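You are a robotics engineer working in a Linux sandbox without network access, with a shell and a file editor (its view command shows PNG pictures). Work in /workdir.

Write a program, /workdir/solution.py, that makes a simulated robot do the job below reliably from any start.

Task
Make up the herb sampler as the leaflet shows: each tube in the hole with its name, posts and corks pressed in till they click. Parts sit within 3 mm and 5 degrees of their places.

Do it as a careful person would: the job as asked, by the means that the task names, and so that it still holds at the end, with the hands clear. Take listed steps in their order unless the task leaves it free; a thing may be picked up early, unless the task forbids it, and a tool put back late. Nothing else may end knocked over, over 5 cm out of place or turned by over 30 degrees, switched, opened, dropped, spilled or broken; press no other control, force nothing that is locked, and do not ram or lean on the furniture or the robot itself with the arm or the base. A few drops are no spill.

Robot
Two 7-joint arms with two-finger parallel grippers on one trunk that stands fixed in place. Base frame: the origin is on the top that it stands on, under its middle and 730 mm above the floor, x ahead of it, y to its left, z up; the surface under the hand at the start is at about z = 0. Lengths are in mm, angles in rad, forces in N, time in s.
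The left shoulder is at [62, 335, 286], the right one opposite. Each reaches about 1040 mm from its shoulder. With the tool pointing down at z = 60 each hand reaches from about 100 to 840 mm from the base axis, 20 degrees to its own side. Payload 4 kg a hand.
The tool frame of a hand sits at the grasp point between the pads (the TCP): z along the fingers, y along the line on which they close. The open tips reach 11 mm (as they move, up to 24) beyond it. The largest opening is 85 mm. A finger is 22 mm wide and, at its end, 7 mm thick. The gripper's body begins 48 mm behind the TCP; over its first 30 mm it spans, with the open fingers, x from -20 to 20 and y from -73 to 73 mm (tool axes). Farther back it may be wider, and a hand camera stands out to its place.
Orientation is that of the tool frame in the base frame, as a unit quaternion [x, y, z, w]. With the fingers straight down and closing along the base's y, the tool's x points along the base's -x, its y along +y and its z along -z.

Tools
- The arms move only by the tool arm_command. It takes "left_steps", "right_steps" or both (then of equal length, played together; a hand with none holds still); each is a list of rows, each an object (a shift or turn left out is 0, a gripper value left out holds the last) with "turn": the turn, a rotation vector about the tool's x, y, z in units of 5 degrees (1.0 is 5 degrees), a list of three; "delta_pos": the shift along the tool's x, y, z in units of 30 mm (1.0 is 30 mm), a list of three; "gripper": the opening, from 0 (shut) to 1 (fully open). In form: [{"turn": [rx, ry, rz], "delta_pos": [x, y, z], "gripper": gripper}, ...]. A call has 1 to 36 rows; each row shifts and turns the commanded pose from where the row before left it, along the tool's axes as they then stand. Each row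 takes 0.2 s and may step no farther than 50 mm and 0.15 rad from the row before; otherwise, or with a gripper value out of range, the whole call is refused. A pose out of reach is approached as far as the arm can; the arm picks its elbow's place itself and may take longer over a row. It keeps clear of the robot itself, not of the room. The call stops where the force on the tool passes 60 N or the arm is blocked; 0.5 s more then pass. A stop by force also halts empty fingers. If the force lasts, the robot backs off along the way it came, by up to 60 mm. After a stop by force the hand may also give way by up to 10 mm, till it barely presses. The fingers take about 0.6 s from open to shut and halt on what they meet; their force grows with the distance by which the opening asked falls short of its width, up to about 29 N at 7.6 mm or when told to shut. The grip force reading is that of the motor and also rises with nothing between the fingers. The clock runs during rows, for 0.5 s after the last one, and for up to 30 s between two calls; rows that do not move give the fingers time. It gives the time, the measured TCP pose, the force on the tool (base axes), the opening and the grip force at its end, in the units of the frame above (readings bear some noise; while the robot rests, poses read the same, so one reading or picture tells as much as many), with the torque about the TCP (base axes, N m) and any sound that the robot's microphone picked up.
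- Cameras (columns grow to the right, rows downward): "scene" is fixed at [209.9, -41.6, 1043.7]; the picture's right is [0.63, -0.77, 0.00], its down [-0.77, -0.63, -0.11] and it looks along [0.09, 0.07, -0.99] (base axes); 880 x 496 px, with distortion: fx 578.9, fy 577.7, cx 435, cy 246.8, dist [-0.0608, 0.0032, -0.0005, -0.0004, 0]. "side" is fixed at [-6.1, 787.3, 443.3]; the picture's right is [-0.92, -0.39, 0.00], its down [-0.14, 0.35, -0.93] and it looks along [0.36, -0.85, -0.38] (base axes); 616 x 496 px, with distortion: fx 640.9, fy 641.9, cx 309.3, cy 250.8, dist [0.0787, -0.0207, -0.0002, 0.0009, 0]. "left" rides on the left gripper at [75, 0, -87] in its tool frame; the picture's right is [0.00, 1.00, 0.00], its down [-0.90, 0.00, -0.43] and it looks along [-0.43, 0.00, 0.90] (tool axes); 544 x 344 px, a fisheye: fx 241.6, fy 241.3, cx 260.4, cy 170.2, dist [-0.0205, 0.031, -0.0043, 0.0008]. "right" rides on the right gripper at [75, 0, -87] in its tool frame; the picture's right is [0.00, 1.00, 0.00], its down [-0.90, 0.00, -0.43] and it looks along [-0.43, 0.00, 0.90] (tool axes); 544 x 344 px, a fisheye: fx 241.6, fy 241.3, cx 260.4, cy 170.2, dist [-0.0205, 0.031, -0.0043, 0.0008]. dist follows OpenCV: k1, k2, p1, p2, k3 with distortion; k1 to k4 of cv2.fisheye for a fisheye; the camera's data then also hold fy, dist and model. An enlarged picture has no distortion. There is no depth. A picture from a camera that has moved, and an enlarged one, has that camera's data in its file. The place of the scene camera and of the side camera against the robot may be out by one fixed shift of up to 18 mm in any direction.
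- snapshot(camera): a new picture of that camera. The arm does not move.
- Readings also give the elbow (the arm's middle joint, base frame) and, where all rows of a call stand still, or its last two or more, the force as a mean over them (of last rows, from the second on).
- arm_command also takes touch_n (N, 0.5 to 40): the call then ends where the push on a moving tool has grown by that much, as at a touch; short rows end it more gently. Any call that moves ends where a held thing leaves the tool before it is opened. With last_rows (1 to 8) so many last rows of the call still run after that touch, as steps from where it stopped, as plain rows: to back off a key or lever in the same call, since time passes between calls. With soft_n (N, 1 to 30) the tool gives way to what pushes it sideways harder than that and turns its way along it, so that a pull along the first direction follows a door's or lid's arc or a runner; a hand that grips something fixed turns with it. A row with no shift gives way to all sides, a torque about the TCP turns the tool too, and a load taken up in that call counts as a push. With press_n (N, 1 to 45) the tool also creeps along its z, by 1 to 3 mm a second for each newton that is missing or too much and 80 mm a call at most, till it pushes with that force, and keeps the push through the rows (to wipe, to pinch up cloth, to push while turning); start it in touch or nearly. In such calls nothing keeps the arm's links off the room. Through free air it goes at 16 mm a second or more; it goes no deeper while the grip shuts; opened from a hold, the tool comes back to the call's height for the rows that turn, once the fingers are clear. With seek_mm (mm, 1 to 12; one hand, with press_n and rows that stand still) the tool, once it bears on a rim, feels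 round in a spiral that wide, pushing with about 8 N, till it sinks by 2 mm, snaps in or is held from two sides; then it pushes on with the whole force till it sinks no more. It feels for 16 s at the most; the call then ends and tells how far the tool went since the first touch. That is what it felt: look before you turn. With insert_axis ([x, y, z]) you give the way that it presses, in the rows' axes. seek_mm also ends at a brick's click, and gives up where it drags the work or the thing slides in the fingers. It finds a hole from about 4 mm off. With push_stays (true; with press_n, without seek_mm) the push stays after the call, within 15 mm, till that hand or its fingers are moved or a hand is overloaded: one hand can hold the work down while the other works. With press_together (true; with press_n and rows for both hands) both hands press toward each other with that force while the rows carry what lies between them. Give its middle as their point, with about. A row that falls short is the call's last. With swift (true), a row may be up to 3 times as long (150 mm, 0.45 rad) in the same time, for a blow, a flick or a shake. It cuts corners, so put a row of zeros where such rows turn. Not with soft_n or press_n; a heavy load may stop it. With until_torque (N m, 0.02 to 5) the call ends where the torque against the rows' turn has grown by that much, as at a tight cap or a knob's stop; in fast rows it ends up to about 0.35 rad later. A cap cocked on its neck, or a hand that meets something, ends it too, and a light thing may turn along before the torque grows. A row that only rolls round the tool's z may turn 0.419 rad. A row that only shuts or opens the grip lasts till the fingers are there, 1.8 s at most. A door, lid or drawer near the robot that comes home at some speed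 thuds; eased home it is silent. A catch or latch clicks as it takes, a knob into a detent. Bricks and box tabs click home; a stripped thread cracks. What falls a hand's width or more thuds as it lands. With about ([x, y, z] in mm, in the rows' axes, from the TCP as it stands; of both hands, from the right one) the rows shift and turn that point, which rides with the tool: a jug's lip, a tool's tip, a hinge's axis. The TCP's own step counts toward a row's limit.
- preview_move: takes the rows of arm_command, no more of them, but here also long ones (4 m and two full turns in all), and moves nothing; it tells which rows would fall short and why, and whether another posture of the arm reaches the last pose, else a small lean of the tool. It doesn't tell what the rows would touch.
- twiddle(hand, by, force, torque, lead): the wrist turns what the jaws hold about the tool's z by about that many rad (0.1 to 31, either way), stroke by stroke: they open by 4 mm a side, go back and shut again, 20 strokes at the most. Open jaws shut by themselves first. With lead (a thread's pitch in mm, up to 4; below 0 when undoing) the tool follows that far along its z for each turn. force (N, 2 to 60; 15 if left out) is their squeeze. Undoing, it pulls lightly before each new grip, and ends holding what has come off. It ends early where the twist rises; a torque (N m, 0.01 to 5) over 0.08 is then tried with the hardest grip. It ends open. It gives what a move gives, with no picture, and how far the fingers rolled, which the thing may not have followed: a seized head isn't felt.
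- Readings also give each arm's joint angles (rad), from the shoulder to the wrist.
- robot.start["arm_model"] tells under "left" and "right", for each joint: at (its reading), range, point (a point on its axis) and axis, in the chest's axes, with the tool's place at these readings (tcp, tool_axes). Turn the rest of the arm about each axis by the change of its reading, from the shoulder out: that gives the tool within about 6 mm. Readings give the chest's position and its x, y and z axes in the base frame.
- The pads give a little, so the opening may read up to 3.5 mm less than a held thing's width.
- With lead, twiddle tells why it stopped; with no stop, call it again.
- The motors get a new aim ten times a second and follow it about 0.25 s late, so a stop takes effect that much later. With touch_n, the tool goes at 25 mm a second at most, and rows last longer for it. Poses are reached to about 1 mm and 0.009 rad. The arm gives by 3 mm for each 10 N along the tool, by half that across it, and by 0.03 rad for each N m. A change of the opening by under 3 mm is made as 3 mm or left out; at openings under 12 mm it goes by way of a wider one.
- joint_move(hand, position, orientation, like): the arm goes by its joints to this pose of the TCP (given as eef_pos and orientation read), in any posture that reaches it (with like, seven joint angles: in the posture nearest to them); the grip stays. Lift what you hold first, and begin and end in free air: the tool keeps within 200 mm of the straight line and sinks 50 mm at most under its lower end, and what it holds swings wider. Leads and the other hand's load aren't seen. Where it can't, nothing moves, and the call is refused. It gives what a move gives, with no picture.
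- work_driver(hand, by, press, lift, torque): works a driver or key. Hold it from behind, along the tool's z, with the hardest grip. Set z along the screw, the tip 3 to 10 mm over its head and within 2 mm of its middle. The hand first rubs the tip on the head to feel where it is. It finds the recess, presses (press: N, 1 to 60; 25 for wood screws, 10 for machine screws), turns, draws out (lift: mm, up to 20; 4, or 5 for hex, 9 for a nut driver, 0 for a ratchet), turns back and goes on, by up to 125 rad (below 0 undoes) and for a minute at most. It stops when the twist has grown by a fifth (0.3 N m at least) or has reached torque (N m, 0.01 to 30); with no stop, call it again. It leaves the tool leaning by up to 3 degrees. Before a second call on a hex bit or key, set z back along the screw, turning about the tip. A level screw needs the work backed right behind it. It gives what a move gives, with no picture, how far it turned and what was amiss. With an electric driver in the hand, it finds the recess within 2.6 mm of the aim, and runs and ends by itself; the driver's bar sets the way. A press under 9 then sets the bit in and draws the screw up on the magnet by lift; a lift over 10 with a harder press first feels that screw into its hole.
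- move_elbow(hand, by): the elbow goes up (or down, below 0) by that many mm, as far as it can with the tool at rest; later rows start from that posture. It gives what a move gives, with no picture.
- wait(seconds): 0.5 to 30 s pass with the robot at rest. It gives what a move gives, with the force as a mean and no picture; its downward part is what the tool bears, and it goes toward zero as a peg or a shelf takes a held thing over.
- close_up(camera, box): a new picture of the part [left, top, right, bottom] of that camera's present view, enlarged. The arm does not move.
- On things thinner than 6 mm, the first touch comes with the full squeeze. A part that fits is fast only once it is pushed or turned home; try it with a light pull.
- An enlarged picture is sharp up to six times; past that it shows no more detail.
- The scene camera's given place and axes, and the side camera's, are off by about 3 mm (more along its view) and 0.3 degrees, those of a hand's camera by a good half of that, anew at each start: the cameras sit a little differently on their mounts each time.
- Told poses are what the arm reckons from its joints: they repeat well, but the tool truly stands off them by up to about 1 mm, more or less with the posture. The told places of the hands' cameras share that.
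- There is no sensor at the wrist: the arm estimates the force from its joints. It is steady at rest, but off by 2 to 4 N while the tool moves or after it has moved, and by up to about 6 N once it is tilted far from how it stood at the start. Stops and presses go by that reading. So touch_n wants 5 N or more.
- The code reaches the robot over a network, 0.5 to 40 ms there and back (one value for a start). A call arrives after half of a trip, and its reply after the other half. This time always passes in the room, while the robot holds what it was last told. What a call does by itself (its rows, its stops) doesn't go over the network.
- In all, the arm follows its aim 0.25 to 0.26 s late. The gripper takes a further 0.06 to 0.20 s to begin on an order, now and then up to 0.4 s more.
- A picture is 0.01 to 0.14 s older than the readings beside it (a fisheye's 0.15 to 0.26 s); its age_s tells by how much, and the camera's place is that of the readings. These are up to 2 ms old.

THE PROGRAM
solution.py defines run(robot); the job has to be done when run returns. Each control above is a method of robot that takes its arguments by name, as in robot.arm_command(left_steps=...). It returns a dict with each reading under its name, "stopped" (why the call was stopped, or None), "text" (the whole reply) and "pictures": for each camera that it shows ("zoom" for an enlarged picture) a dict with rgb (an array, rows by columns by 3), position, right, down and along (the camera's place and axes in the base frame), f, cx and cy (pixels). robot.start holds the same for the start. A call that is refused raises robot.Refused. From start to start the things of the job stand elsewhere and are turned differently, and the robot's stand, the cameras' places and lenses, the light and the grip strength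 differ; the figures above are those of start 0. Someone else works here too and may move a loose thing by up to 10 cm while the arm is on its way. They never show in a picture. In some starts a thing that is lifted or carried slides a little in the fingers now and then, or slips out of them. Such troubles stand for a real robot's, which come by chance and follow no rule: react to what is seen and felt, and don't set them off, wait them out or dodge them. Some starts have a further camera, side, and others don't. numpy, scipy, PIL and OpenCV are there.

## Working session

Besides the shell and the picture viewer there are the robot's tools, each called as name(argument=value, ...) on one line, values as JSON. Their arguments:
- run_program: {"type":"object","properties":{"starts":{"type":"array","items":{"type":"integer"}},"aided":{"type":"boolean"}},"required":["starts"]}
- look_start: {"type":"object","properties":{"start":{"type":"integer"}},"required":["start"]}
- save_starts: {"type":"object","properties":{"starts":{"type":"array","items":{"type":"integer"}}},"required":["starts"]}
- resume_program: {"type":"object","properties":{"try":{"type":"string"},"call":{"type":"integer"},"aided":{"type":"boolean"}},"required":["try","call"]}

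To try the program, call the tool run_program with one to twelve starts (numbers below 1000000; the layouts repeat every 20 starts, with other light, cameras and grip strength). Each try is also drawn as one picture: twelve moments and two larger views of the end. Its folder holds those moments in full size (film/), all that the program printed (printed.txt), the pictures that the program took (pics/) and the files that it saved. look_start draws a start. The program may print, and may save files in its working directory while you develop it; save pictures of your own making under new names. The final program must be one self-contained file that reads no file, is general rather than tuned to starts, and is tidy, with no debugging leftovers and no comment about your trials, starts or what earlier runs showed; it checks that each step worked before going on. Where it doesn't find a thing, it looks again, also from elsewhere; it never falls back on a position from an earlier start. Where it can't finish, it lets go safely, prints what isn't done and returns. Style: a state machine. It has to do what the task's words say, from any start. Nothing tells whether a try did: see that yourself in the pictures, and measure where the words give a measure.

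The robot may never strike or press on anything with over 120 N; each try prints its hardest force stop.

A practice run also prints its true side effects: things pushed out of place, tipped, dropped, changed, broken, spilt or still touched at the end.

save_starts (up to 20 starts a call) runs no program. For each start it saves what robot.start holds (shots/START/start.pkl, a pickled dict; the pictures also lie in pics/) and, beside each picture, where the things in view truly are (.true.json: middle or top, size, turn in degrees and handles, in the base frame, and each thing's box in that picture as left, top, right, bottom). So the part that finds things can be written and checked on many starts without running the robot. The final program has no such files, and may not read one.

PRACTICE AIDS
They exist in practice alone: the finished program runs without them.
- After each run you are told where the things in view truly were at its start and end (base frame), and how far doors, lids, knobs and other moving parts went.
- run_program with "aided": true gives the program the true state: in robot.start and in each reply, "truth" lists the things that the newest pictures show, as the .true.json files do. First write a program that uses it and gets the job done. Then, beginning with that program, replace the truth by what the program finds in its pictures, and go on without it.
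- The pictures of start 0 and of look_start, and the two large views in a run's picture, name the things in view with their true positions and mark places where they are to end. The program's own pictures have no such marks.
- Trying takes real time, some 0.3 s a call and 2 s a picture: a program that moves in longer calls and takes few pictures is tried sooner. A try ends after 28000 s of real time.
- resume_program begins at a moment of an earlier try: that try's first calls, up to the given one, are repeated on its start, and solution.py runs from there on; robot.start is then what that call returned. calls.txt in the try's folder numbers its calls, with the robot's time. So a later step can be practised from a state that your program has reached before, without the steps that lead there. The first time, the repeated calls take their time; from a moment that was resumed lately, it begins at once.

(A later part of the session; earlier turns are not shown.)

View /workdir/pics/a.png

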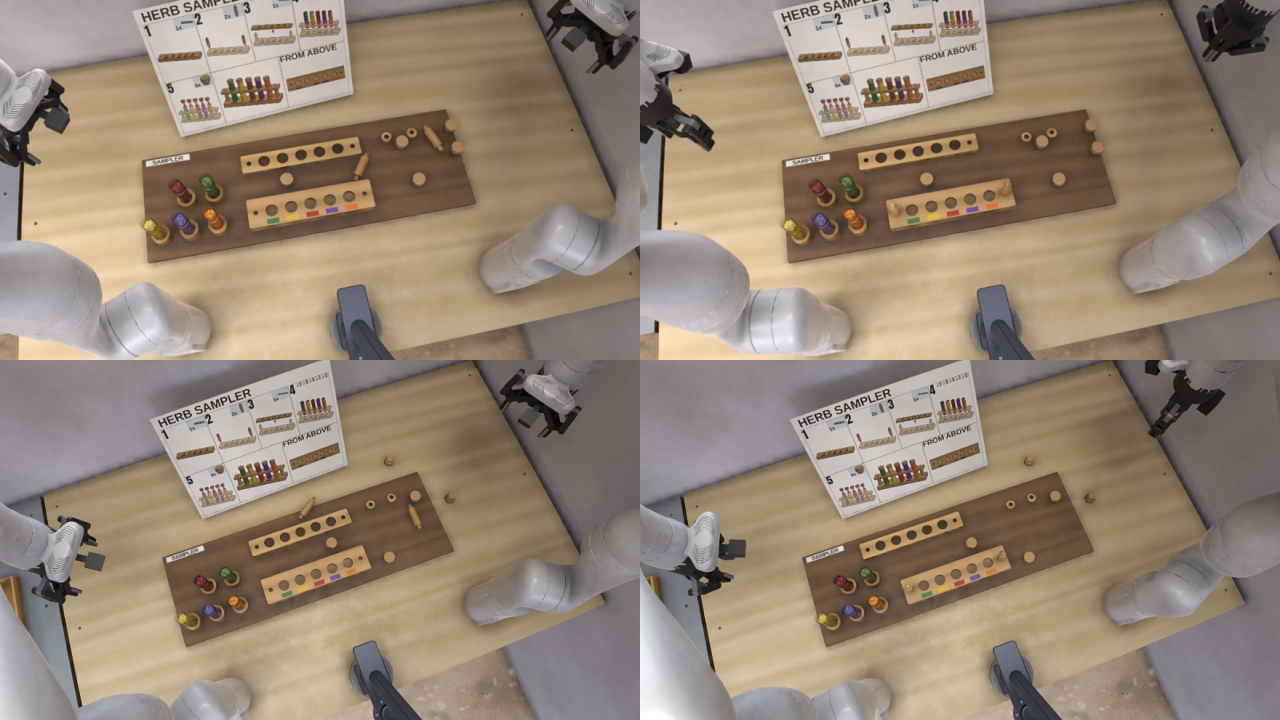

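run_program(starts=[1109,1111,1112,1113,1114,1115,1116,1117,1118,1119])

```text
start 1109: the program ran to its end; ended at 766 s after 613 calls; force stops 0; side effects: none; picture: runs/066_start1109/film.png
truly, at the start (base frame, mm): rack rail middle [412.0, 112.0, 16.0], turned -95.0 degrees; mint tube middle [330.0, 140.0, 68.0], turned -120.0 degrees; camomile tube middle [260.0, 260.0, 68.0], turned -105.0 degrees; hibiscus tube middle [330.0, 200.0, 68.0], turned -90.0 degrees; lavender tube middle [260.0, 200.0, 68.0], turned -75.0 degrees; marigold tube middle [260.0, 140.0, 68.0], turned -60.0 degrees; rack post middle [424.0, -125.0, 19.0], turned 140.0 degrees; rack post middle [363.0, -380.0, 19.0], turned 164.0 degrees; cork stopper middle [347.0, -309.0, 23.0], turned -168.0 degrees; cork stopper middle [287.0, -332.0, 23.0], turned -54.0 degrees; cork stopper middle [424.0, -343.0, 23.0], turned 140.0 degrees; cork stopper middle [308.0, -238.0, 23.0], turned -168.0 degrees; cork stopper middle [335.0, -474.0, 13.0], turned -33.0 degrees; herb sampler leaflet middle [617.0, -82.0, 133.0], turned -93.0 degrees; sampler board middle [330.0, -60.0, 19.0], turned -90.0 degrees; rack base middle [270.0, -60.0, 21.0], turned -90.0 degrees
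truly, at the end (base frame, mm): rack rail middle [270.0, -61.0, 86.0], turned 90.0 degrees; mint tube middle [270.0, 23.0, 78.0], turned 180.0 degrees; camomile tube middle [270.0, -19.0, 78.0], turned -29.0 degrees; hibiscus tube middle [270.0, -60.0, 78.0], turned 30.0 degrees; lavender tube middle [270.0, -102.0, 78.0], turned 30.0 degrees; marigold tube middle [269.0, -145.0, 78.0], turned 45.0 degrees; rack post middle [270.0, -178.0, 56.0], turned 50.0 degrees; rack post middle [270.0, 58.0, 56.0], turned -29.0 degrees; cork stopper middle [270.0, -102.0, 136.0], turned -108.0 degrees; cork stopper middle [270.0, 23.0, 136.0], turned -114.0 degrees; cork stopper middle [269.0, -145.0, 136.0], turned -130.0 degrees; cork stopper middle [270.0, -60.0, 136.0], turned -93.0 degrees; cork stopper middle [270.0, -19.0, 136.0], turned 53.0 degrees

start 1111: the program ran to its end; ended at 824 s after 677 calls; force stops 0; side effects: none; picture: runs/066_start1111/film.png
truly, at the start (base frame, mm): rack rail middle [416.0, 19.0, 16.0], turned 99.0 degrees; mint tube middle [330.0, 140.0, 68.0], turned -120.0 degrees; camomile tube middle [260.0, 260.0, 68.0], turned -105.0 degrees; hibiscus tube middle [330.0, 200.0, 68.0], turned -90.0 degrees; lavender tube middle [260.0, 200.0, 68.0], turned -75.0 degrees; marigold tube middle [260.0, 140.0, 68.0], turned -60.0 degrees; rack post middle [472.0, -268.0, 9.0], turned -20.0 degrees; rack post middle [285.0, -340.0, 19.0], turned 156.0 degrees; cork stopper middle [267.0, -253.0, 23.0], turned 158.0 degrees; cork stopper middle [378.0, -390.0, 23.0], turned 125.0 degrees; cork stopper middle [378.0, -318.0, 23.0], turned -59.0 degrees; cork stopper middle [466.0, -171.0, 13.0], turned -107.0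 degrees; cork stopper middle [318.0, -394.0, 23.0], turned 147.0 degrees; herb sampler leaflet middle [585.0, -60.0, 133.0], turned -90.0 degrees; sampler board middle [330.0, -60.0, 19.0], turned -90.0 degrees; rack base middle [270.0, -60.0, 21.0], turned -90.0 degrees
truly, at the end (base frame, mm): rack rail middle [271.0, -60.0, 86.0], turned 90.0 degrees; mint tube middle [270.0, 24.0, 78.0], turned -105.0 degrees; camomile tube middle [271.0, -18.0, 78.0], turned -30.0 degrees; hibiscus tube middle [270.0, -60.0, 78.0], turned 15.0 degrees; lavender tube middle [271.0, -102.0, 78.0], turned 31.0 degrees; marigold tube middle [271.0, -144.0, 78.0], turned 60.0 degrees; rack post middle [271.0, -178.0, 56.0], turned 40.0 degrees; rack post middle [270.0, 58.0, 56.0], turned -41.0 degrees; cork stopper middle [270.0, 24.0, 136.0], turned 128.0 degrees; cork stopper middle [271.0, -144.0, 136.0], turned -145.0 degrees; cork stopper middle [271.0, -102.0, 136.0], turned -25.0 degrees; cork stopper middle [271.0, -18.0, 136.0], turned 75.0 degrees; cork stopper middle [270.0, -60.0, 136.0], turned -138.0 degrees
carry: a post slipped out of the fingers
approach: the cork is not where it was

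start 1112: the program ran to its end; ended at 884 s after 717 calls; force stops 0; side effects: none; picture: runs/066_start1112/film.png
truly, at the start (base frame, mm): rack rail middle [390.0, -60.0, 16.0], turned -90.0 degrees; mint tube middle [330.0, 140.0, 68.0], turned -120.0 degrees; camomile tube middle [260.0, 260.0, 68.0], turned -105.0 degrees; hibiscus tube middle [330.0, 200.0, 68.0], turned -90.0 degrees; lavender tube middle [260.0, 200.0, 68.0], turned -75.0 degrees; marigold tube middle [260.0, 140.0, 68.0], turned -60.0 degrees; rack post middle [372.0, -224.0, 19.0], turned -171.0 degrees; rack post middle [250.0, -350.0, 19.0], turned 159.0 degrees; cork stopper middle [500.0, -395.0, 13.0], turned -89.0 degrees; cork stopper middle [277.0, -225.0, 23.0], turned -165.0 degrees; cork stopper middle [392.0, -415.0, 23.0], turned 10.0 degrees; cork stopper middle [320.0, -260.0, 23.0], turned -90.0 degrees; cork stopper middle [335.0, -347.0, 23.0], turned 94.0 degrees; herb sampler leaflet middle [602.0, -119.0, 133.0], turned -92.0 degrees; sampler board middle [330.0, -60.0, 19.0], turned -90.0 degrees; rack base middle [270.0, -60.0, 21.0], turned -90.0 degrees
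truly, at the end (base frame, mm): rack rail middle [271.0, -60.0, 86.0], turned -90.0 degrees; mint tube middle [271.0, 24.0, 78.0], turned 180.0 degrees; camomile tube middle [270.0, -18.0, 78.0], turned -15.0 degrees; hibiscus tube middle [271.0, -60.0, 78.0], turned -60.0 degrees; lavender tube middle [271.0, -101.0, 78.0], turned 30.0 degrees; marigold tube middle [271.0, -143.0, 78.0], turned 62.0 degrees; rack post middle [270.0, -178.0, 56.0], turned -49.0 degrees; rack post middle [270.0, 58.0, 56.0], turned -26.0 degrees; cork stopper middle [270.0, -18.0, 136.0], turned -125.0 degrees; cork stopper middle [271.0, 24.0, 136.0], turned 179.0 degrees; cork stopper middle [271.0, -143.0, 136.0], turned 99.0 degrees; cork stopper middle [271.0, -60.0, 136.0], turned -44.0 degrees; cork stopper middle [271.0, -101.0, 136.0], turned 154.0 degrees

start 1113: the program ran to its end; ended at 873 s after 736 calls; force stops 0; side effects: none; picture: runs/066_start1113/film.png
truly, at the start (base frame, mm): rack rail middle [407.0, 188.0, 16.0], turned -98.0 degrees; mint tube middle [330.0, 290.0, 68.0], turned -120.0 degrees; camomile tube middle [260.0, 410.0, 68.0], turned -105.0 degrees; hibiscus tube middle [330.0, 350.0, 68.0], turned -90.0 degrees; lavender tube middle [260.0, 350.0, 68.0], turned -75.0 degrees; marigold tube middle [260.0, 290.0, 68.0], turned -60.0 degrees; rack post middle [386.0, -132.0, 19.0], turned -136.0 degrees; rack post middle [267.0, -323.0, 9.0], turned 89.0 degrees; cork stopper middle [325.0, -164.0, 23.0], turned 95.0 degrees; cork stopper middle [446.0, -221.0, 23.0], turned -40.0 degrees; cork stopper middle [336.0, -288.0, 14.0], turned 180.0 degrees; cork stopper middle [335.0, -50.0, 23.0], turned 2.0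 degrees; cork stopper middle [302.0, -116.0, 23.0], turned 168.0 degrees; herb sampler leaflet middle [576.0, 36.0, 133.0], turned -94.0 degrees; sampler board middle [330.0, 90.0, 19.0], turned -90.0 degrees; rack base middle [270.0, 90.0, 21.0], turned -90.0 degrees
truly, at the end (base frame, mm): rack rail middle [270.0, 90.0, 86.0], turned -90.0 degrees; mint tube middle [270.0, 174.0, 78.0], turned -151.0 degrees; camomile tube middle [269.0, 131.0, 78.0], turned 149.0 degrees; hibiscus tube middle [270.0, 90.0, 78.0], turned -119.0 degrees; lavender tube middle [269.0, 48.0, 78.0], turned -152.0 degrees; marigold tube middle [269.0, 6.0, 78.0], turned -46.0 degrees; rack post middle [270.0, 208.0, 56.0], turned 18.0 degrees; rack post middle [269.0, -28.0, 56.0], turned 11.0 degrees; cork stopper middle [270.0, 90.0, 136.0], turned 5.0 degrees; cork stopper middle [269.0, 48.0, 136.0], turned -101.0 degrees; cork stopper middle [270.0, 174.0, 136.0], turned -60.0 degrees; cork stopper middle [269.0, 6.0, 136.0], turned 32.0 degrees; cork stopper middle [269.0, 131.0, 136.0], turned -160.0 degrees
grasp: the fingers did not get hold of the cork

start 1114: the program ran to its end; ended at 739 s after 627 calls; force stops 0; side effects: none; picture: runs/066_start1114/film.png
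truly, at the start (base frame, mm): rack rail middle [390.0, 40.0, 16.0], turned -90.0 degrees; mint tube middle [330.0, 240.0, 68.0], turned -120.0 degrees; camomile tube middle [260.0, 360.0, 68.0], turned -105.0 degrees; hibiscus tube middle [330.0, 300.0, 68.0], turned -90.0 degrees; lavender tube middle [260.0, 300.0, 68.0], turned -75.0 degrees; marigold tube middle [260.0, 240.0, 68.0], turned -60.0 degrees; rack post middle [341.0, -59.0, 19.0], turned 153.0 degrees; rack post middle [363.0, -200.0, 19.0], turned 157.0 degrees; cork stopper middle [409.0, -293.0, 23.0], turned 25.0 degrees; cork stopper middle [338.0, -300.0, 23.0], turned -108.0 degrees; cork stopper middle [273.0, -237.0, 23.0], turned -75.0 degrees; cork stopper middle [448.0, -1.0, 23.0], turned -65.0 degrees; cork stopper middle [286.0, -160.0, 23.0], turned -166.0 degrees; herb sampler leaflet middle [606.0, -15.0, 133.0], turned -94.0 degrees; sampler board middle [330.0, 40.0, 19.0], turned -90.0 degrees; rack base middle [270.0, 40.0, 21.0], turned -90.0 degrees
truly, at the end (base frame, mm): rack rail middle [270.0, 41.0, 86.0], turned -90.0 degrees; mint tube middle [269.0, 125.0, 78.0], turned -134.0 degrees; camomile tube middle [269.0, 83.0, 78.0], turned 150.0 degrees; hibiscus tube middle [269.0, 41.0, 78.0], turned -121.0 degrees; lavender tube middle [270.0, -1.0, 78.0], turned -149.0 degrees; marigold tube middle [270.0, -43.0, 78.0], turned 15.0 degrees; rack post middle [269.0, 159.0, 56.0], turned -22.0 degrees; rack post middle [270.0, -77.0, 56.0], turned -26.0 degrees; cork stopper middle [270.0, -43.0, 136.0], turned 102.0 degrees; cork stopper middle [269.0, 41.0, 136.0], turned 162.0 degrees; cork stopper middle [269.0, 125.0, 136.0], turned -165.0 degrees; cork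 stopper middle [270.0, -1.0, 136.0], turned -124.0 degrees; cork stopper middle [269.0, 83.0, 136.0], turned 58.0 degrees

start 1115: the program ran to its end; ended at 730 s after 594 calls; force stops 0; side effects: none; picture: runs/066_start1115/film.png
truly, at the start (base frame, mm): rack rail middle [448.0, 213.0, 16.0], turned 87.0 degrees; mint tube middle [330.0, 290.0, 68.0], turned -120.0 degrees; camomile tube middle [260.0, 410.0, 68.0], turned -105.0 degrees; hibiscus tube middle [330.0, 350.0, 68.0], turned -90.0 degrees; lavender tube middle [260.0, 350.0, 68.0], turned -75.0 degrees; marigold tube middle [260.0, 290.0, 68.0], turned -60.0 degrees; rack post middle [496.0, -86.0, 9.0], turned 162.0 degrees; rack post middle [357.0, -258.0, 19.0], turned 170.0 degrees; cork stopper middle [385.0, -144.0, 23.0], turned -3.0 degrees; cork stopper middle [405.0, -241.0, 23.0], turned -27.0 degrees; cork stopper middle [298.0, -103.0, 23.0], turned -37.0 degrees; cork stopper middle [344.0, -34.0, 23.0], turned 138.0 degrees; cork stopper middle [326.0, -208.0, 23.0], turned 21.0 degrees; herb sampler leaflet middle [615.0, 76.0, 133.0], turned -86.0 degrees; sampler board middle [330.0, 90.0, 19.0], turned -90.0 degrees; rack base middle [270.0, 90.0, 21.0], turned -90.0 degrees
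truly, at the end (base frame, mm): rack rail middle [270.0, 90.0, 86.0], turned 90.0 degrees; mint tube middle [270.0, 174.0, 78.0], turned -135.0 degrees; camomile tube middle [270.0, 133.0, 78.0], turned 150.0 degrees; hibiscus tube middle [270.0, 91.0, 78.0], turned -135.0 degrees; lavender tube middle [270.0, 49.0, 78.0], turned -164.0 degrees; marigold tube middle [270.0, 7.0, 78.0], turned -60.0 degrees; rack post middle [270.0, -27.0, 56.0], turned 17.0 degrees; rack post middle [270.0, 209.0, 56.0], turned -73.0 degrees; cork stopper middle [270.0, 174.0, 136.0], turned -168.0 degrees; cork stopper middle [270.0, 49.0, 136.0], turned -132.0 degrees; cork stopper middle [270.0, 91.0, 136.0], turned -96.0 degrees; cork stopper middle [270.0, 7.0, 136.0], turned 168.0 degrees; cork stopper middle [270.0, 133.0, 136.0], turned -67.0 degrees

start 1116: the program ran to its end; ended at 762 s after 636 calls; force stops 0; side effects: none; picture: runs/066_start1116/film.png
truly, at the start (base frame, mm): rack rail middle [340.0, 40.0, 16.0], turned -90.0 degrees; mint tube middle [280.0, 240.0, 68.0], turned -120.0 degrees; camomile tube middle [210.0, 360.0, 68.0], turned -105.0 degrees; hibiscus tube middle [280.0, 300.0, 68.0], turned -90.0 degrees; lavender tube middle [210.0, 300.0, 68.0], turned -75.0 degrees; marigold tube middle [210.0, 240.0, 68.0], turned -60.0 degrees; rack post middle [333.0, -118.0, 19.0], turned 123.0 degrees; rack post middle [287.0, -258.0, 19.0], turned -105.0 degrees; cork stopper middle [370.0, -206.0, 23.0], turned -106.0 degrees; cork stopper middle [415.0, -258.0, 13.0], turned 78.0 degrees; cork stopper middle [218.0, -282.0, 23.0], turned -90.0 degrees; cork stopper middle [414.0, -131.0, 13.0], turned -100.0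 degrees; cork stopper middle [339.0, -315.0, 23.0], turned 3.0 degrees; herb sampler leaflet middle [570.0, 8.0, 133.0], turned -89.0 degrees; sampler board middle [280.0, 40.0, 19.0], turned -90.0 degrees; rack base middle [220.0, 40.0, 21.0], turned -90.0 degrees
truly, at the end (base frame, mm): rack rail middle [220.0, 40.0, 86.0], turned -90.0 degrees; mint tube middle [220.0, 124.0, 78.0], turned -150.0 degrees; camomile tube middle [220.0, 82.0, 78.0], turned 166.0 degrees; hibiscus tube middle [220.0, 40.0, 78.0], turned -164.0 degrees; lavender tube middle [220.0, -2.0, 78.0], turned -131.0 degrees; marigold tube middle [220.0, -45.0, 78.0], turned 16.0 degrees; rack post middle [220.0, 158.0, 56.0], turned -71.0 degrees; rack post middle [220.0, -78.0, 56.0], turned 14.0 degrees; cork stopper middle [220.0, -45.0, 136.0], turned -76.0 degrees; cork stopper middle [220.0, 82.0, 136.0], turned 71.0 degrees; cork stopper middle [220.0, 124.0, 136.0], turned 119.0 degrees; cork stopper middle [220.0, -2.0, 136.0], turned 65.0 degrees; cork stopper middle [220.0, 40.0, 136.0], turned -57.0 degrees

start 1117: the program ran to its end; ended at 1453 s after 1110 calls; force stops 0; side effects: none; picture: runs/066_start1117/film.png
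truly, at the start (base frame, mm): rack rail middle [307.0, 74.0, 16.0], turned -90.0 degrees; mint tube middle [280.0, 240.0, 68.0], turned -120.0 degrees; camomile tube middle [210.0, 360.0, 68.0], turned -105.0 degrees; hibiscus tube middle [280.0, 300.0, 68.0], turned -90.0 degrees; lavender tube middle [210.0, 300.0, 68.0], turned -75.0 degrees; marigold tube middle [210.0, 240.0, 68.0], turned -60.0 degrees; rack post middle [323.0, -138.0, 19.0], turned 93.0 degrees; rack post middle [359.0, -267.0, 19.0], turned 129.0 degrees; cork stopper middle [391.0, -208.0, 23.0], turned -17.0 degrees; cork stopper middle [306.0, -285.0, 23.0], turned 151.0 degrees; cork stopper middle [205.0, -280.0, 23.0], turned -90.0 degrees; cork stopper middle [410.0, -129.0, 13.0], turned -101.0 degrees; cork stopper middle [241.0, -231.0, 23.0], turned -135.0 degrees; herb sampler leaflet middle [568.0, 35.0, 133.0], turned -90.0 degrees; sampler board middle [280.0, 40.0, 19.0], turned -90.0 degrees; rack base middle [220.0, 40.0, 21.0], turned -90.0 degrees
truly, at the end (base frame, mm): rack rail middle [307.0, 74.0, 16.0], turned -90.0 degrees; mint tube middle [280.0, 240.0, 68.0], turned -120.0 degrees; camomile tube middle [210.0, 360.0, 68.0], turned -105.0 degrees; hibiscus tube middle [280.0, 300.0, 68.0], turned -90.0 degrees; lavender tube middle [210.0, 300.0, 68.0], turned -75.0 degrees; marigold tube middle [210.0, 240.0, 68.0], turned -60.0 degrees; rack post middle [220.0, -77.0, 56.0], turned 42.0 degrees; rack post middle [537.0, 299.0, 9.0], turned 81.0 degrees; cork stopper middle [391.0, -208.0, 23.0], turned -17.0 degrees; cork stopper middle [306.0, -285.0, 23.0], turned 151.0 degrees; cork stopper middle [205.0, -280.0, 23.0], turned -90.0 degrees; cork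 stopper middle [410.0, -129.0, 13.0], turned -101.0 degrees; cork stopper middle [241.0, -231.0, 23.0], turned -135.0 degrees
grasp: a post slipped out of the fingers
approach: the post is not where it was
choose: there is no way to grasp a post
choose: there is no way to grasp a post
choose: there is no way to grasp a post
choose: there is no way to grasp a post
choose: there is no way to grasp a post
choose: there is no way to grasp a post
choose: there is no way to grasp a post
choose: there is no way to grasp a post
choose: there is no way to grasp a post
choose: there is no way to grasp a post
approach: the post is not where it was
choose: there is no way to grasp a post
choose: there is no way to grasp a post
choose: there is no way to grasp a post
choose: there is no way to grasp a post
approach: the post is not where it was
Not done: 1 of 2 posts not in place.
Not done: 1 of 1 rails not in place.
Not done: 5 of 5 tubes not in place.
Not done: 5 of 5 corks not in place.

start 1118: the program ran to its end; ended at 799 s after 667 calls; force stops 0; side effects: none; picture: runs/066_start1118/film.png
truly, at the start (base frame, mm): rack rail middle [412.0, 258.0, 16.0], turned 97.0 degrees; mint tube middle [330.0, 290.0, 68.0], turned -120.0 degrees; camomile tube middle [260.0, 410.0, 68.0], turned -105.0 degrees; hibiscus tube middle [330.0, 350.0, 68.0], turned -90.0 degrees; lavender tube middle [260.0, 350.0, 68.0], turned -75.0 degrees; marigold tube middle [260.0, 290.0, 68.0], turned -60.0 degrees; rack post middle [366.0, -2.0, 19.0], turned 133.0 degrees; rack post middle [439.0, -253.0, 19.0], turned -156.0 degrees; cork stopper middle [399.0, -146.0, 23.0], turned -172.0 degrees; cork stopper middle [255.0, -170.0, 23.0], turned -90.0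 degrees; cork stopper middle [288.0, -226.0, 23.0], turned 134.0 degrees; cork stopper middle [440.0, -85.0, 23.0], turned 40.0 degrees; cork stopper middle [302.0, -102.0, 23.0], turned -85.0 degrees; herb sampler leaflet middle [629.0, 38.0, 133.0], turned -90.0 degrees; sampler board middle [330.0, 90.0, 19.0], turned -90.0 degrees; rack base middle [270.0, 90.0, 21.0], turned -90.0 degrees
truly, at the end (base frame, mm): rack rail middle [270.0, 92.0, 86.0], turned 90.0 degrees; mint tube middle [270.0, 176.0, 78.0], turned -151.0 degrees; camomile tube middle [270.0, 134.0, 78.0], turned 150.0 degrees; hibiscus tube middle [270.0, 92.0, 78.0], turned -121.0 degrees; lavender tube middle [270.0, 49.0, 78.0], turned -165.0 degrees; marigold tube middle [269.0, 8.0, 78.0], turned -43.0 degrees; rack post middle [270.0, 210.0, 56.0], turned 19.0 degrees; rack post middle [269.0, -26.0, 56.0], turned 122.0 degrees; cork stopper middle [270.0, 92.0, 136.0], turned 23.0 degrees; cork stopper middle [270.0, 134.0, 136.0], turned 150.0 degrees; cork stopper middle [270.0, 176.0, 136.0], turned 29.0 degrees; cork stopper middle [269.0, 8.0, 136.0], turned 71.0 degrees; cork stopper middle [270.0, 49.0, 136.0], turned 140.0 degrees

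start 1119: the program ran to its end; ended at 898 s after 723 calls; force stops 0; side effects: none; picture: runs/066_start1119/film.png
truly, at the start (base frame, mm): rack rail middle [390.0, 40.0, 16.0], turned -90.0 degrees; mint tube middle [330.0, 240.0, 68.0], turned -120.0 degrees; camomile tube middle [260.0, 360.0, 68.0], turned -105.0 degrees; hibiscus tube middle [330.0, 300.0, 68.0], turned -90.0 degrees; lavender tube middle [260.0, 300.0, 68.0], turned -75.0 degrees; marigold tube middle [260.0, 240.0, 68.0], turned -60.0 degrees; rack post middle [312.0, -129.0, 19.0], turned 143.0 degrees; rack post middle [428.0, -313.0, 19.0], turned 164.0 degrees; cork stopper middle [356.0, -293.0, 23.0], turned -72.0 degrees; cork stopper middle [425.0, -259.0, 23.0], turned 180.0 degrees; cork stopper middle [271.0, -316.0, 23.0], turned -115.0 degrees; cork stopper middle [471.0, -80.0, 13.0], turned 94.0 degrees; cork stopper middle [332.0, -184.0, 23.0], turned -131.0 degrees; herb sampler leaflet middle [593.0, 93.0, 133.0], turned -91.0 degrees; sampler board middle [330.0, 40.0, 19.0], turned -90.0 degrees; rack base middle [270.0, 40.0, 21.0], turned -90.0 degrees
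truly, at the end (base frame, mm): rack rail middle [270.0, 39.0, 86.0], turned -90.0 degrees; mint tube middle [270.0, 123.0, 78.0], turned -150.0 degrees; camomile tube middle [270.0, 81.0, 78.0], turned 149.0 degrees; hibiscus tube middle [270.0, 39.0, 78.0], turned -122.0 degrees; lavender tube middle [269.0, -2.0, 78.0], turned -150.0 degrees; marigold tube middle [268.0, -45.0, 78.0], turned 15.0 degrees; rack post middle [270.0, 157.0, 56.0], turned -94.0 degrees; rack post middle [268.0, -79.0, 56.0], turned 131.0 degrees; cork stopper middle [269.0, -3.0, 136.0], turned -162.0 degrees; cork stopper middle [268.0, -45.0, 136.0], turned -107.0 degrees; cork stopper middle [270.0, 81.0, 136.0], turned 169.0 degrees; cork stopper middle [270.0, 123.0, 136.0], turned -93.0 degrees; cork stopper middle [270.0, 39.0, 136.0], turned 123.0 degrees
```

```bash
cd /workdir && python3 mont.py pics/a.png 2 700 $(ls runs/066_start1117/pics/*_scene.png | tail -1) $(ls runs/066_start1117/film/* | tail -1); sed -n 1,36p src/c_arm.py; sed -n 140,330p src/c_arm.py
```

```text
# ---------------------------------------------------------------- arms

FULL_OPENING = 85.0
ROW_SHIFT, ROW_TURN, MOST_ROWS = 45.0, 0.14, 36
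HIGH_UP, LINK_RADIUS, ELBOW_RADIUS = 330.0, 80.0, 72.0


class NoWay(Trouble):
    """An arm can't get where it was sent; nothing has been touched."""


class Dropped(Trouble):
    """The held part has left the fingers."""

    def __init__(self, thing):
        super().__init__(f'a {thing.shape.name} slipped out of the fingers')
        self.thing = thing


def tool_axes(yaw, tilt=0.0):
    """The tool with its camera toward the heading yaw + 180 and its wrist leaning toward yaw."""
    return leaning(yaw, tilt) @ np.diag([-1.0, 1.0, -1.0])


def tool_angles(R):
    yaw = azimuth(R[:, 1]) - 90
    return yaw, np.degrees(np.arctan2(-R[:, 2] @ heading(yaw), -R[2, 2]))


def fingertip(opening):
    """How far the fingertips reach beyond the TCP."""
    return np.sqrt(57.15 ** 2 - (opening / 2 - 5.9) ** 2) - 32.85


        ends = np.minimum(joints - self.limits[:, 0], self.limits[:, 1] - joints).min(1)
        return np.min([ends, abs(joints[:, 3]) - 0.4, abs(joints[:, 5]) - 0.2], axis=0)

    def link_balls(self, elbows, places, axes):
        """The upper arm and the forearm as balls, for each of many tool poses."""
        share, wrists = np.linspace(0, 1, 5)[:, None, None], places - self.WRIST * axes[:, :, 2]
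        centres = np.vstack([elbows + 0.6 * share[1:] * (self.shoulder - elbows),
                             elbows + share * (wrists - elbows)]).swapaxes(0, 1)
        return np.dstack([centres, np.full(centres.shape[:2], LINK_RADIUS)])


class Room:
    """Where everything is, and what the arms have to keep clear of."""
    FAR_WALL, RIGHT_WALL = 410.0, 680.0     # from the board's middle
    MAST = np.array([(-0.19 * z, 0, z, 35 if z < 750 else 90) for z in range(50, 850, 90)])

    def __init__(self):
        self.things, self.arms, self.board, self.base = [], [], None, None
        self.clicked = False

    def all(self, shape):
        return [thing for thing in self.things if thing.shape is shape]

    def rivals(self, shape):
        """The things in whose place a part of a shape can't be."""
        return [thing for thing in self.things
                if (shape, thing.shape) not in ((TUBE, CUP), (RAIL, POST))]

    def rack(self):
        return [self.base] + [thing for thing in self.things if thing.seat is not None]

    def move_rack(self, pose):
        level = Pose([*pose.p[:2], self.base.pose.p[2]], leaning(azimuth(pose.R[:, 0])))
        for thing in self.rack()[1:]:
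            thing.pose = level @ self.base.pose.inverse() @ thing.pose
        self.base.pose = level

    def seat(self, shape, number):
        """Where a part is to end."""
        x, z = SEATS[shape][number]
        return self.base.pose @ Pose([x, 0, z])

    def free_seats(self, shape, but=None):
        taken = {thing.seat for thing in self.all(shape) if thing is not but}
        numbers = [number for number in range(len(SEATS[shape])) if number not in taken]
        if shape is CORK:
            return [tube.seat for tube in self.all(TUBE) if tube.done and tube.seat in numbers]
        return numbers

    def inside(self, points):
        """How far points lie within the board's edges, seen from above."""
        return (BOARD.half - abs(self.board.pose.local(points)))[..., :2].min(-1)

    def clearance(self, balls, skip=()):
        """The least gap between each set of balls and the loose things, 40 mm at most."""
        centres, radii = balls[..., :3], balls[..., 3]
        gaps = np.full(radii.shape, 40.0)
        for thing in self.things:
            if thing not in skip:
                near = norm(centres - thing.pose.p) - radii < thing.shape.size + 40
                gaps[near] = np.minimum(gaps[near], thing.distance(centres[near]) - radii[near])
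        return gaps.min(-1)

    def fixed_clearance(self, balls, arm):
        """The same for the table, the board, the walls, the mast and the other arm."""
        centres = balls[..., :3]
        gaps = centres[..., 2]
        if self.board:
            x, y, _ = np.moveaxis(self.board.pose.local(centres), -1, 0)
            gaps = np.min([gaps, self.board.distance(centres), x + self.RIGHT_WALL,
                           y + self.FAR_WALL], axis=0)
        for ball in np.vstack([self.MAST] + [a.bulk for a in self.arms if a is not arm]):
            gaps = np.minimum(gaps, norm(centres - ball[:3]) - ball[3])
        return (gaps - balls[..., 3]).min(-1)


class Arm:
    """One arm with its gripper and camera."""

    def __init__(self, robot, name, room):
        self.robot, self.name, self.room = robot, name, room
        self.chain = Chain(robot.start['arm_model'][name], robot.start['chest position'])
        self.load = None        # the held part, its pose in the tool's axes
        self.load_width = 0.0
        self.shunned = []       # tool poses that did not work
        self.read(robot.start)
        self.stay()
        self.lens = robot.start['pictures'][name]
        self.lens_pose = self.pose
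        self.mount_error = Pose()
        self.rest = np.array([380, np.copysign(460, self.chain.shoulder[1]), 300])

    def read(self, reply):
        def value(key):
            return np.array(reply[f'{self.name}_{key}'], float)
        self.pose = Pose(value('eef_pos'), Rotation.from_quat(value('orientation')).as_matrix())
        self.joints, self.elbow = value('joint angles'), value('elbow')
        self.opening = float(value('gripper_width'))
        self.room.clicked |= any(text.startswith('heard') and ('snap' in text or 'click' in text)
                                 for text in reply.get('text', '').splitlines())

    def balls(self, pose=None):
        return carried(hand_balls(self.opening), *stacked([pose or self.pose]))[0]

    def stay(self):
        """Note the room that the arm takes up while the other one works."""
        spine = self.pose.world([(0, 0, -z) for z in (30, 130, 220, Chain.WRIST)])
        self.bulk = np.vstack([np.c_[spine, [95, 115, 80, 70]],
                               self.chain.link_balls(self.elbow[None], *stacked([self.pose]))[0]])

    # -- moving

    def check(self, reply):
        """Take in the reply to a move; tells why the move was stopped, if it was."""
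        self.read(reply)
        stopped = reply['stopped'] or ''
        if self.load and ('left the tool' in stopped or self.opening < self.load_width - 5):
            lost, self.load = self.load, None
            raise Dropped(lost.at(self.pose @ lost.pose))
        if 'passed its limit' in stopped or 'blocked' in stopped:
            raise Trouble(f'the {self.name} arm ran into something')
        return stopped

    def command(self, rows, **options):
        return self.check(self.robot.arm_command(**{f'{self.name}_steps': rows}, **options))

    def rows(self, path):
        return [{'delta_pos': (here.local(there.p) / 30).tolist(),
                 'turn': (np.degrees(rotation_vector(here.R.T @ there.R)) / 5).tolist()}
                for here, there in zip([self.pose] + path, path)]

    def elbow_fits(self, elbows):
        return self.room.fixed_clearance(np.c_[elbows, [ELBOW_RADIUS] * len(elbows)][:, None],
                                         self) > 0

    def checked_rows(self, poses, step):
        """The rows through poses, unless they lead down and bring the elbow to a wall."""
        path = in_steps([self.pose, *poses], step)
        if path[-1].p[2] < self.pose.p[2] - 5 and not self.elbow_fits(
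                self.chain.elbows_along(self.joints, path)).all():
            self.shunned.append(path[-1])
            raise NoWay(f'there is no room for the {self.name} elbow')
        return self.rows(path)

    def move(self, *poses, opening=None):
        """Straight from pose to pose, through free air."""
        rows = self.checked_rows(poses, ROW_SHIFT)
        if opening is not None:
            rows[0]['gripper'] = opening / FULL_OPENING
        for first in range(0, len(rows), MOST_ROWS):
            stopped = self.command(rows[first:first + MOST_ROWS])
            if stopped:
                raise Trouble(f'the {self.name} arm stopped: {stopped}')
        if self.pose.apart(poses[-1])[0] > 3:
            self.command(self.rows(in_steps([self.pose, poses[-1]]))[:MOST_ROWS])

    def rise(self, height):
        self.move(self.pose.moved(height * UP))

    def feel(self, goal, force, step):
        """Slowly toward a pose; tells whether the tool met something on the way."""
        step = max(step, norm(goal.p - self.pose.p) / (MOST_ROWS - 1))
        return bool(self.command(self.checked_rows([goal], step), touch_n=force))

    def push(self, goal, force):
        """Down to a pose and on against what is there, till the push has grown to a force.
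        Returns how far above the pose the tool ends."""
        self.feel(goal.moved(-(3 + 0.45 * force) * UP), force, 1.4)
        return self.pose.p[2] - goal.p[2]

    def grip(self, opening):
        self.command([{'gripper': opening / FULL_OPENING}])

    def posture_at(self, pose):
        return self.chain.postures(*stacked([pose]))[0][0]

    def swing(self, goal):
        """To a pose by the joints, into the posture that the plans count on."""
        try:
            self.check(self.robot.joint_move(
                hand=self.name, position=goal.p.tolist(), like=self.posture_at(goal).tolist(),
                orientation=Rotation.from_matrix(goal.R).as_quat().tolist()))
        except self.robot.Refused:
            return False
        return True

    def follow(self, path, opening=None):
        """Along closely spaced poses. Left to itself the elbow drifts aside, so the arm stops
        to raise it again. Tells whether it got to the end."""
        while path:
            places, axes = stacked([self.pose] + path)
```

View /workdir/pics/a.png

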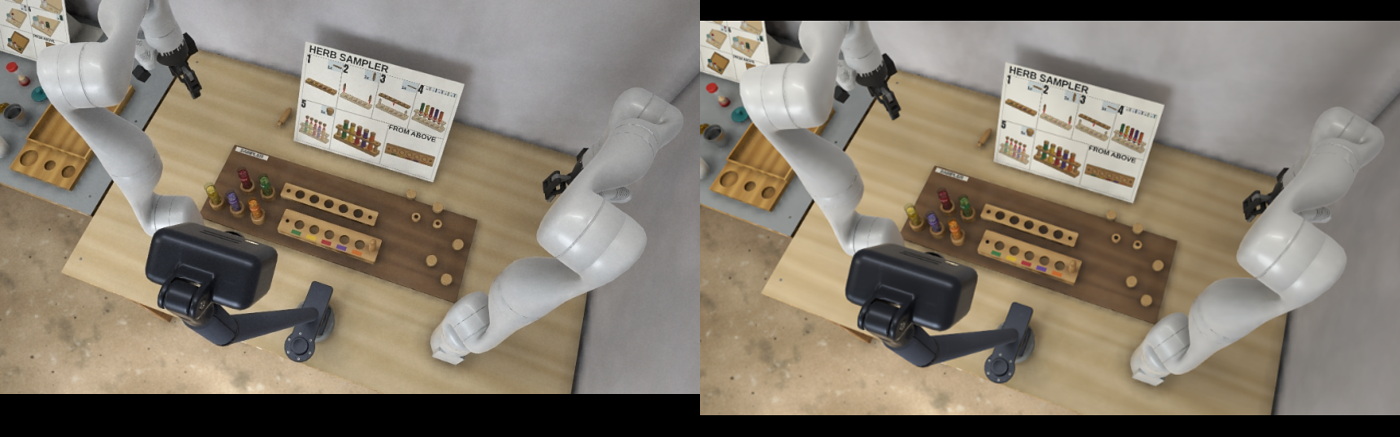

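```bash
cd /workdir && sed -n 330,485p src/c_arm.py; cat dev/ksim.py | head -60
```

```text
            places, axes = stacked([self.pose] + path)
            tops = self.chain.postures(places, axes)[1]
            if norm(tops[0] - self.elbow) > 50:
                by = tops[0, 2] - self.elbow[2] + 40
                self.check(self.robot.move_elbow(hand=self.name, by=by))
            elbows = self.chain.elbows_along(self.joints, path)
            fits = self.elbow_fits(elbows)
            if not fits[0]:
                return False
            count = max(1, np.argmin(np.r_[fits & (norm(elbows - tops[1:]) < 100), False]))
            self.move(*path[:count], opening=opening)
            if not self.is_at(path[count - 1], 4):
                return False
            path = path[count:]
        return True

    def glide(self, goal, opening):
        """Up or down, level over whatever is in the way, and down; tells whether it got there."""
        for across in itertools.islice(self.paths(goal, max(opening or 0, self.opening)), 4):
            if self.can_follow(across + [goal]):
                if (self.follow(plumb_line(self.pose, across[0])) and
                        self.follow(across[1:], opening)):
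                    self.follow(plumb_line(across[-1], goal))
                break
        return self.is_at(goal)

    def gets_to(self, goal, opening):
        return self.glide(goal, opening) or self.detour(goal) and self.glide(goal, opening)

    def travel(self, goal, opening=None):
        if not self.gets_to(goal, opening):
            self.shunned.append(goal)
            raise NoWay(f'the {self.name} arm did not get to {goal.p.round()}')

    def park(self):
        """Out of the way of the other arm and of the scene camera."""
        self.untwist()
        if norm(self.pose.p - self.rest) > 40:
            self.travel(self.pick_yaw(self.rest))
            self.untwist()
        self.stay()

    def untwist(self):
        """Past a dead point the arm can come into a mirrored posture: swing it back."""
        if abs(self.posture_at(self.pose) - self.joints).max() > 1.8:
            self.detour(self.pick_yaw(self.rest))

    def is_at(self, goal, slack=1):
        gap, angle = self.pose.apart(goal)
        return gap < 5 * slack and angle < 3 * slack

    def can_follow(self, path):
        rows = self.rows(in_steps([self.pose] + path))
        try:
            reply = self.robot.preview_move(**{f'{self.name}_steps': rows[:MOST_ROWS]})
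        except self.robot.Refused:
            return False
        return 'would fall short' not in reply['text']

    def detour(self, goal):
        """High up, then by the joints to above the goal; tells whether it got there."""
        start, above = (Pose([*pose.p[:2], max(pose.p[2], HIGH_UP)], pose.R)
                        for pose in (self.pose, goal))
        self.move(start)
        if self.swing(above):
            return True
        self.move(Pose(start.p, tool_axes(tool_angles(start.R)[0])))
        upright = Pose(above.p, tool_axes(tool_angles(goal.R)[0]))
        return self.swing(upright) or self.swing(self.pick_yaw(self.rest)) and self.swing(upright)

    # -- planning

    def paths(self, goal, opening):
        """Clear level ways to above a pose. Those on which the upper arm leans back come last:
        it then passes the shoulder's dead point."""
        (yaw, tilt), (end_yaw, end_tilt) = tool_angles(self.pose.R), tool_angles(goal.R)
        short = wrap(end_yaw - yaw)
        level = max(self.pose.p[2], goal.p[2])
        heights = np.r_[level:max(level, HIGH_UP) + 1:25, level - 40:goal.p[2]:-40]
        worse = []
        for height, (turn, upright) in itertools.product(
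                heights, ((short, False), (short, True), (short - np.copysign(360, short), True))):
            first = np.r_[self.pose.p[:2], height, yaw, tilt]
            last = np.r_[goal.p[:2], height, yaw + turn, end_tilt]
            stops = [first] + [np.r_[end[:4], 0] for end in (first, last) if upright] + [last]
            steps = [first]
            for a, b in zip(stops, stops[1:]):
                count = 1 + int(max(norm(b[:3] - a[:3]) / 42, norm(b[3:] - a[3:]) / 7.5))
                steps += list(np.linspace(a, b, count + 1)[1:])
            across = [Pose(step[:3], tool_axes(*step[3:])) for step in steps]
            if self.is_clear(across, goal, opening):
                joints = self.chain.postures(*stacked([self.pose, *across, goal]))[0]
                leans = self.chain.lean(joints)
                if leans.min() > min(leans[0], leans[-1], 0.08) - 0.03:
                    yield across
                else:
                    worse.append(across)
        yield from worse

    def is_clear(self, across, goal, opening):
        up, down = plumb_line(self.pose, across[0]), plumb_line(across[-1], goal)
        between = [Pose((a.p + b.p) / 2, a.R) for a, b in zip(across, across[1:])]
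        places, axes = stacked(up + across + down)
        joints, elbows = self.chain.postures(places, axes)
        joints[:, 6] = np.unwrap(np.r_[self.joints[6], joints[:, 6]])[1:]
        leeway, lean = self.chain.leeway(joints), self.chain.lean(joints)
        if (leeway.min() < min(leeway[0] - 0.02, 0.03) or leeway[-1] < 0 or
                lean.min() < min(lean[len(up)], lean[-1], 0) - 0.25):
            return False
        hand = hand_balls(opening)
        links = self.chain.link_balls(elbows, places, axes)
        balls = np.hstack([carried(hand, places, axes), links])
        if min(self.room.clearance(balls).min(), self.room.fixed_clearance(balls, self).min()) < 0:
            return False
        balls = carried(np.vstack([hand, self.load.balls()]) if self.load else hand,
                        *stacked(across + between))
        return min(self.room.clearance(balls).min(),
                   self.room.fixed_clearance(balls, self).min()) > 14

    def costs(self, poses, opening, skip=(), back=None, lowest=0, least_gap=1.5):
        """How awkward each tool pose is, infinite where it can't be taken. The hand comes in
        along its fingers from a distance back, or else from above."""
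        places, axes = stacked(poses)
        entries = places + (50 * UP if back is None else -back * axes[:, :, 2])
        stages = places, entries, entries * [1, 1, 0] + self.rest * UP
        joints, elbows = zip(*(self.chain.postures(stage, axes) for stage in stages))
        leeway = np.minimum(*map(self.chain.leeway, joints[:2]))
        ok = (leeway > 0.1) & (np.ptp([posture[:, 6] for posture in joints], axis=0) < 2)
        costs = np.full(len(poses), np.inf)
        if ok.any():
            links = np.hstack([self.chain.link_balls(elbow, stage, axes)[ok]
                               for elbow, stage in zip(elbows, stages)])
            *hand, overhead = (carried(hand_balls(opening), stage[ok], axes[ok])
                               for stage in (0.6 * places + 0.4 * entries, *stages))
            gap = self.room.clearance(np.hstack(hand + [links]), skip)
            berth = self.room.fixed_clearance(np.hstack([links, overhead]), self)
            free = (gap > least_gap) & (berth > 20)
            free &= self.room.fixed_clearance(np.hstack(hand), self) > lowest
            costs[ok] = np.where(free, 3 * ramp(1 - gap / 12) + 10 * ramp(1 - berth / 90), np.inf)
        for pose in self.shunned:
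            costs += 10 * (norm(places - pose.p) < 120) * (axes[:, :, 2] @ pose.axis > 0.93)
        across = -np.sign(self.rest[1]) * (places[:, 1] - 0.6 * Chain.WRIST * axes[:, 1, 2])
        backward = np.maximum(0.25 - self.chain.lean(joints[0]), 0)
        return costs + 15 * ramp(0.5 - leeway) + 1.2 * ramp(across / 100) + 4 * backward

    def effort(self, poses):
        """How far the joints have to go to each pose."""
        return norm(self.chain.postures(*stacked(poses))[0] - self.joints)

    def pick_yaw(self, place):
        """The handiest upright tool pose at a place."""
        poses = [Pose(place, tool_axes(yaw)) for yaw in range(0, 360, 15)]
        return poses[np.argmin(self.costs(poses, self.opening) + 0.2 * self.effort(poses))]

    # -- looking

# kinematic dry run of the planner: python3 dev/ksim.py first last [v]
import os; os.environ['OMP_NUM_THREADS']=os.environ['OPENBLAS_NUM_THREADS']='1'
exec(open('/workdir/dev/dv.py').read())
cv2.setNumThreads(1)
class Sim:
    class Refused(Exception): pass
    def __init__(s,S):
        s.start=S; s.ch={h:Chain(S['arm_model'][h],S['chest position']) for h in('left','right')}
        s.q={h:np.array(S[h+'_joint angles'],float) for h in s.ch}; s.w={h:85. for h in s.ch}; s.worst=(99,); s.job=None; s.n=0; s.jm=0; s.t=0
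        s.start={**S,**s.reply()}
    def reply(s):
        r={'stopped':None,'text':''}
        for h,c in s.ch.items():
            P,A,T=c.forward(s.q[h]); r.update({h+'_eef_pos':T.p,h+'_orientation':Rotation.from_matrix(T.R).as_quat(),h+'_joint angles':s.q[h],h+'_elbow':P[3],h+'_gripper_width':s.w[h]})
        return r
    def solve(s,h,q,pose,n=4):
        c=s.ch[h]; lo,hi=c.limits.T+[[.05],[-.05]]
        for _ in range(n):
            P,A,T=c.forward(q); J=np.c_[np.cross(A,T.p-P),A*300].T; g=np.r_[pose.p-T.p,300*rotation_vector(pose.R@T.R.T)]
            if norm(g)<.3: break
            d=J.T@np.linalg.solve(J@J.T+25*np.eye(6),g); out=(q+d<lo)|(q+d>hi)
            if out.any():
                d0=(np.clip(q+d,lo,hi)-q)*out; J2=J*~out; d=d0+J2.T@np.linalg.solve(J2@J2.T+25*np.eye(6),g-J@d0)
            q=np.clip(q+d*min(1,.4/max(abs(d).max(),1e-9)),lo,hi)
        return q,max(c.forward(q)[2].apart(pose)*np.array([1,2]))
    def note(s,h,q):
        room=s.job.room
        if room.board:
            arm=[a for a in room.arms if a.name==h][0]; P,A,T=s.ch[h].forward(q)
            b=s.ch[h].link_balls(P[3][None],*stacked([T])); b[...,3]=60
            g=min(room.fixed_clearance(b,arm)[0],room.clearance(b)[0])
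            if g<s.worst[0]: s.worst=(round(g),h,T.p.round(),np.round(tool_angles(T.R)),P[3].round())
    def play(s,k,note):
        h='left' if 'left_steps' in k else 'right'; q=s.q[h]; pose=s.ch[h].forward(q)[2]; bad=False
        for r in k[h+'_steps']:
            if 'gripper' in r and note: s.w[h]=85*r['gripper']
            pose=pose@Pose(30*np.array(r.get('delta_pos',[0,0,0])),rotation(np.radians(5)*np.array(r.get('turn',[0,0,0.]))))
            q,e=s.solve(h,q,pose); bad|=e>3
            if note: s.note(h,q); s.t+=.2
        return h,q,bad
    def arm_command(s,**k):
        h,q,bad=s.play(k,True); s.q[h]=q; s.n+=1; s.t+=.5; return s.reply()
    def preview_move(s,**k): return {'text':'would fall short' if s.play(k,False)[2] else ''}
    def wait(s,seconds): return s.reply()
    def move_elbow(s,hand,by):
        c,q=s.ch[hand],s.q[hand]; lo,hi=c.limits.T+[[.08],[-.08]]; pose=c.forward(q)[2]; z0=c.forward(q)[0][3][2]
        for _ in range(40):
            P,A,T=c.forward(q); n=np.linalg.svd(np.c_[np.cross(A,T.p-P),A*300].T)[2][-1]*.05
            z,q2=max(((c.forward(q+k*n)[0][3][2],q+k*n) for k in(1,-1)),key=lambda x:x[0])
            if z<P[3][2]+.3 or (q2<lo).any() and (q2-q)[q2<lo].min()<0 or (q2>hi).any() and (q2-q)[q2>hi].max()>0 or z>z0+by: break
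            q=s.solve(hand,q2,pose)[0]; s.note(hand,q)
        s.q[hand]=q; s.t+=1; s.n+=1; return s.reply()
    def joint_move(s,hand,position,orientation,like):
        q,e=s.solve(hand,np.clip(like,*s.ch[hand].limits.T),Pose(position,Rotation.from_quat(orientation).as_matrix()),15)
        if e>1: raise s.Refused('no way')
        s.q[hand]=q; s.jm+=1; s.t+=8; s.n+=1; return s.reply()
def layout(seed):
    rng=np.random.default_rng(seed); T={}
    for t in truth(seed%20): T[(t['name'],tuple(np.round(t['centre'],-1)))]=t
    things=[from_truth(t) for t in T.values()]
```

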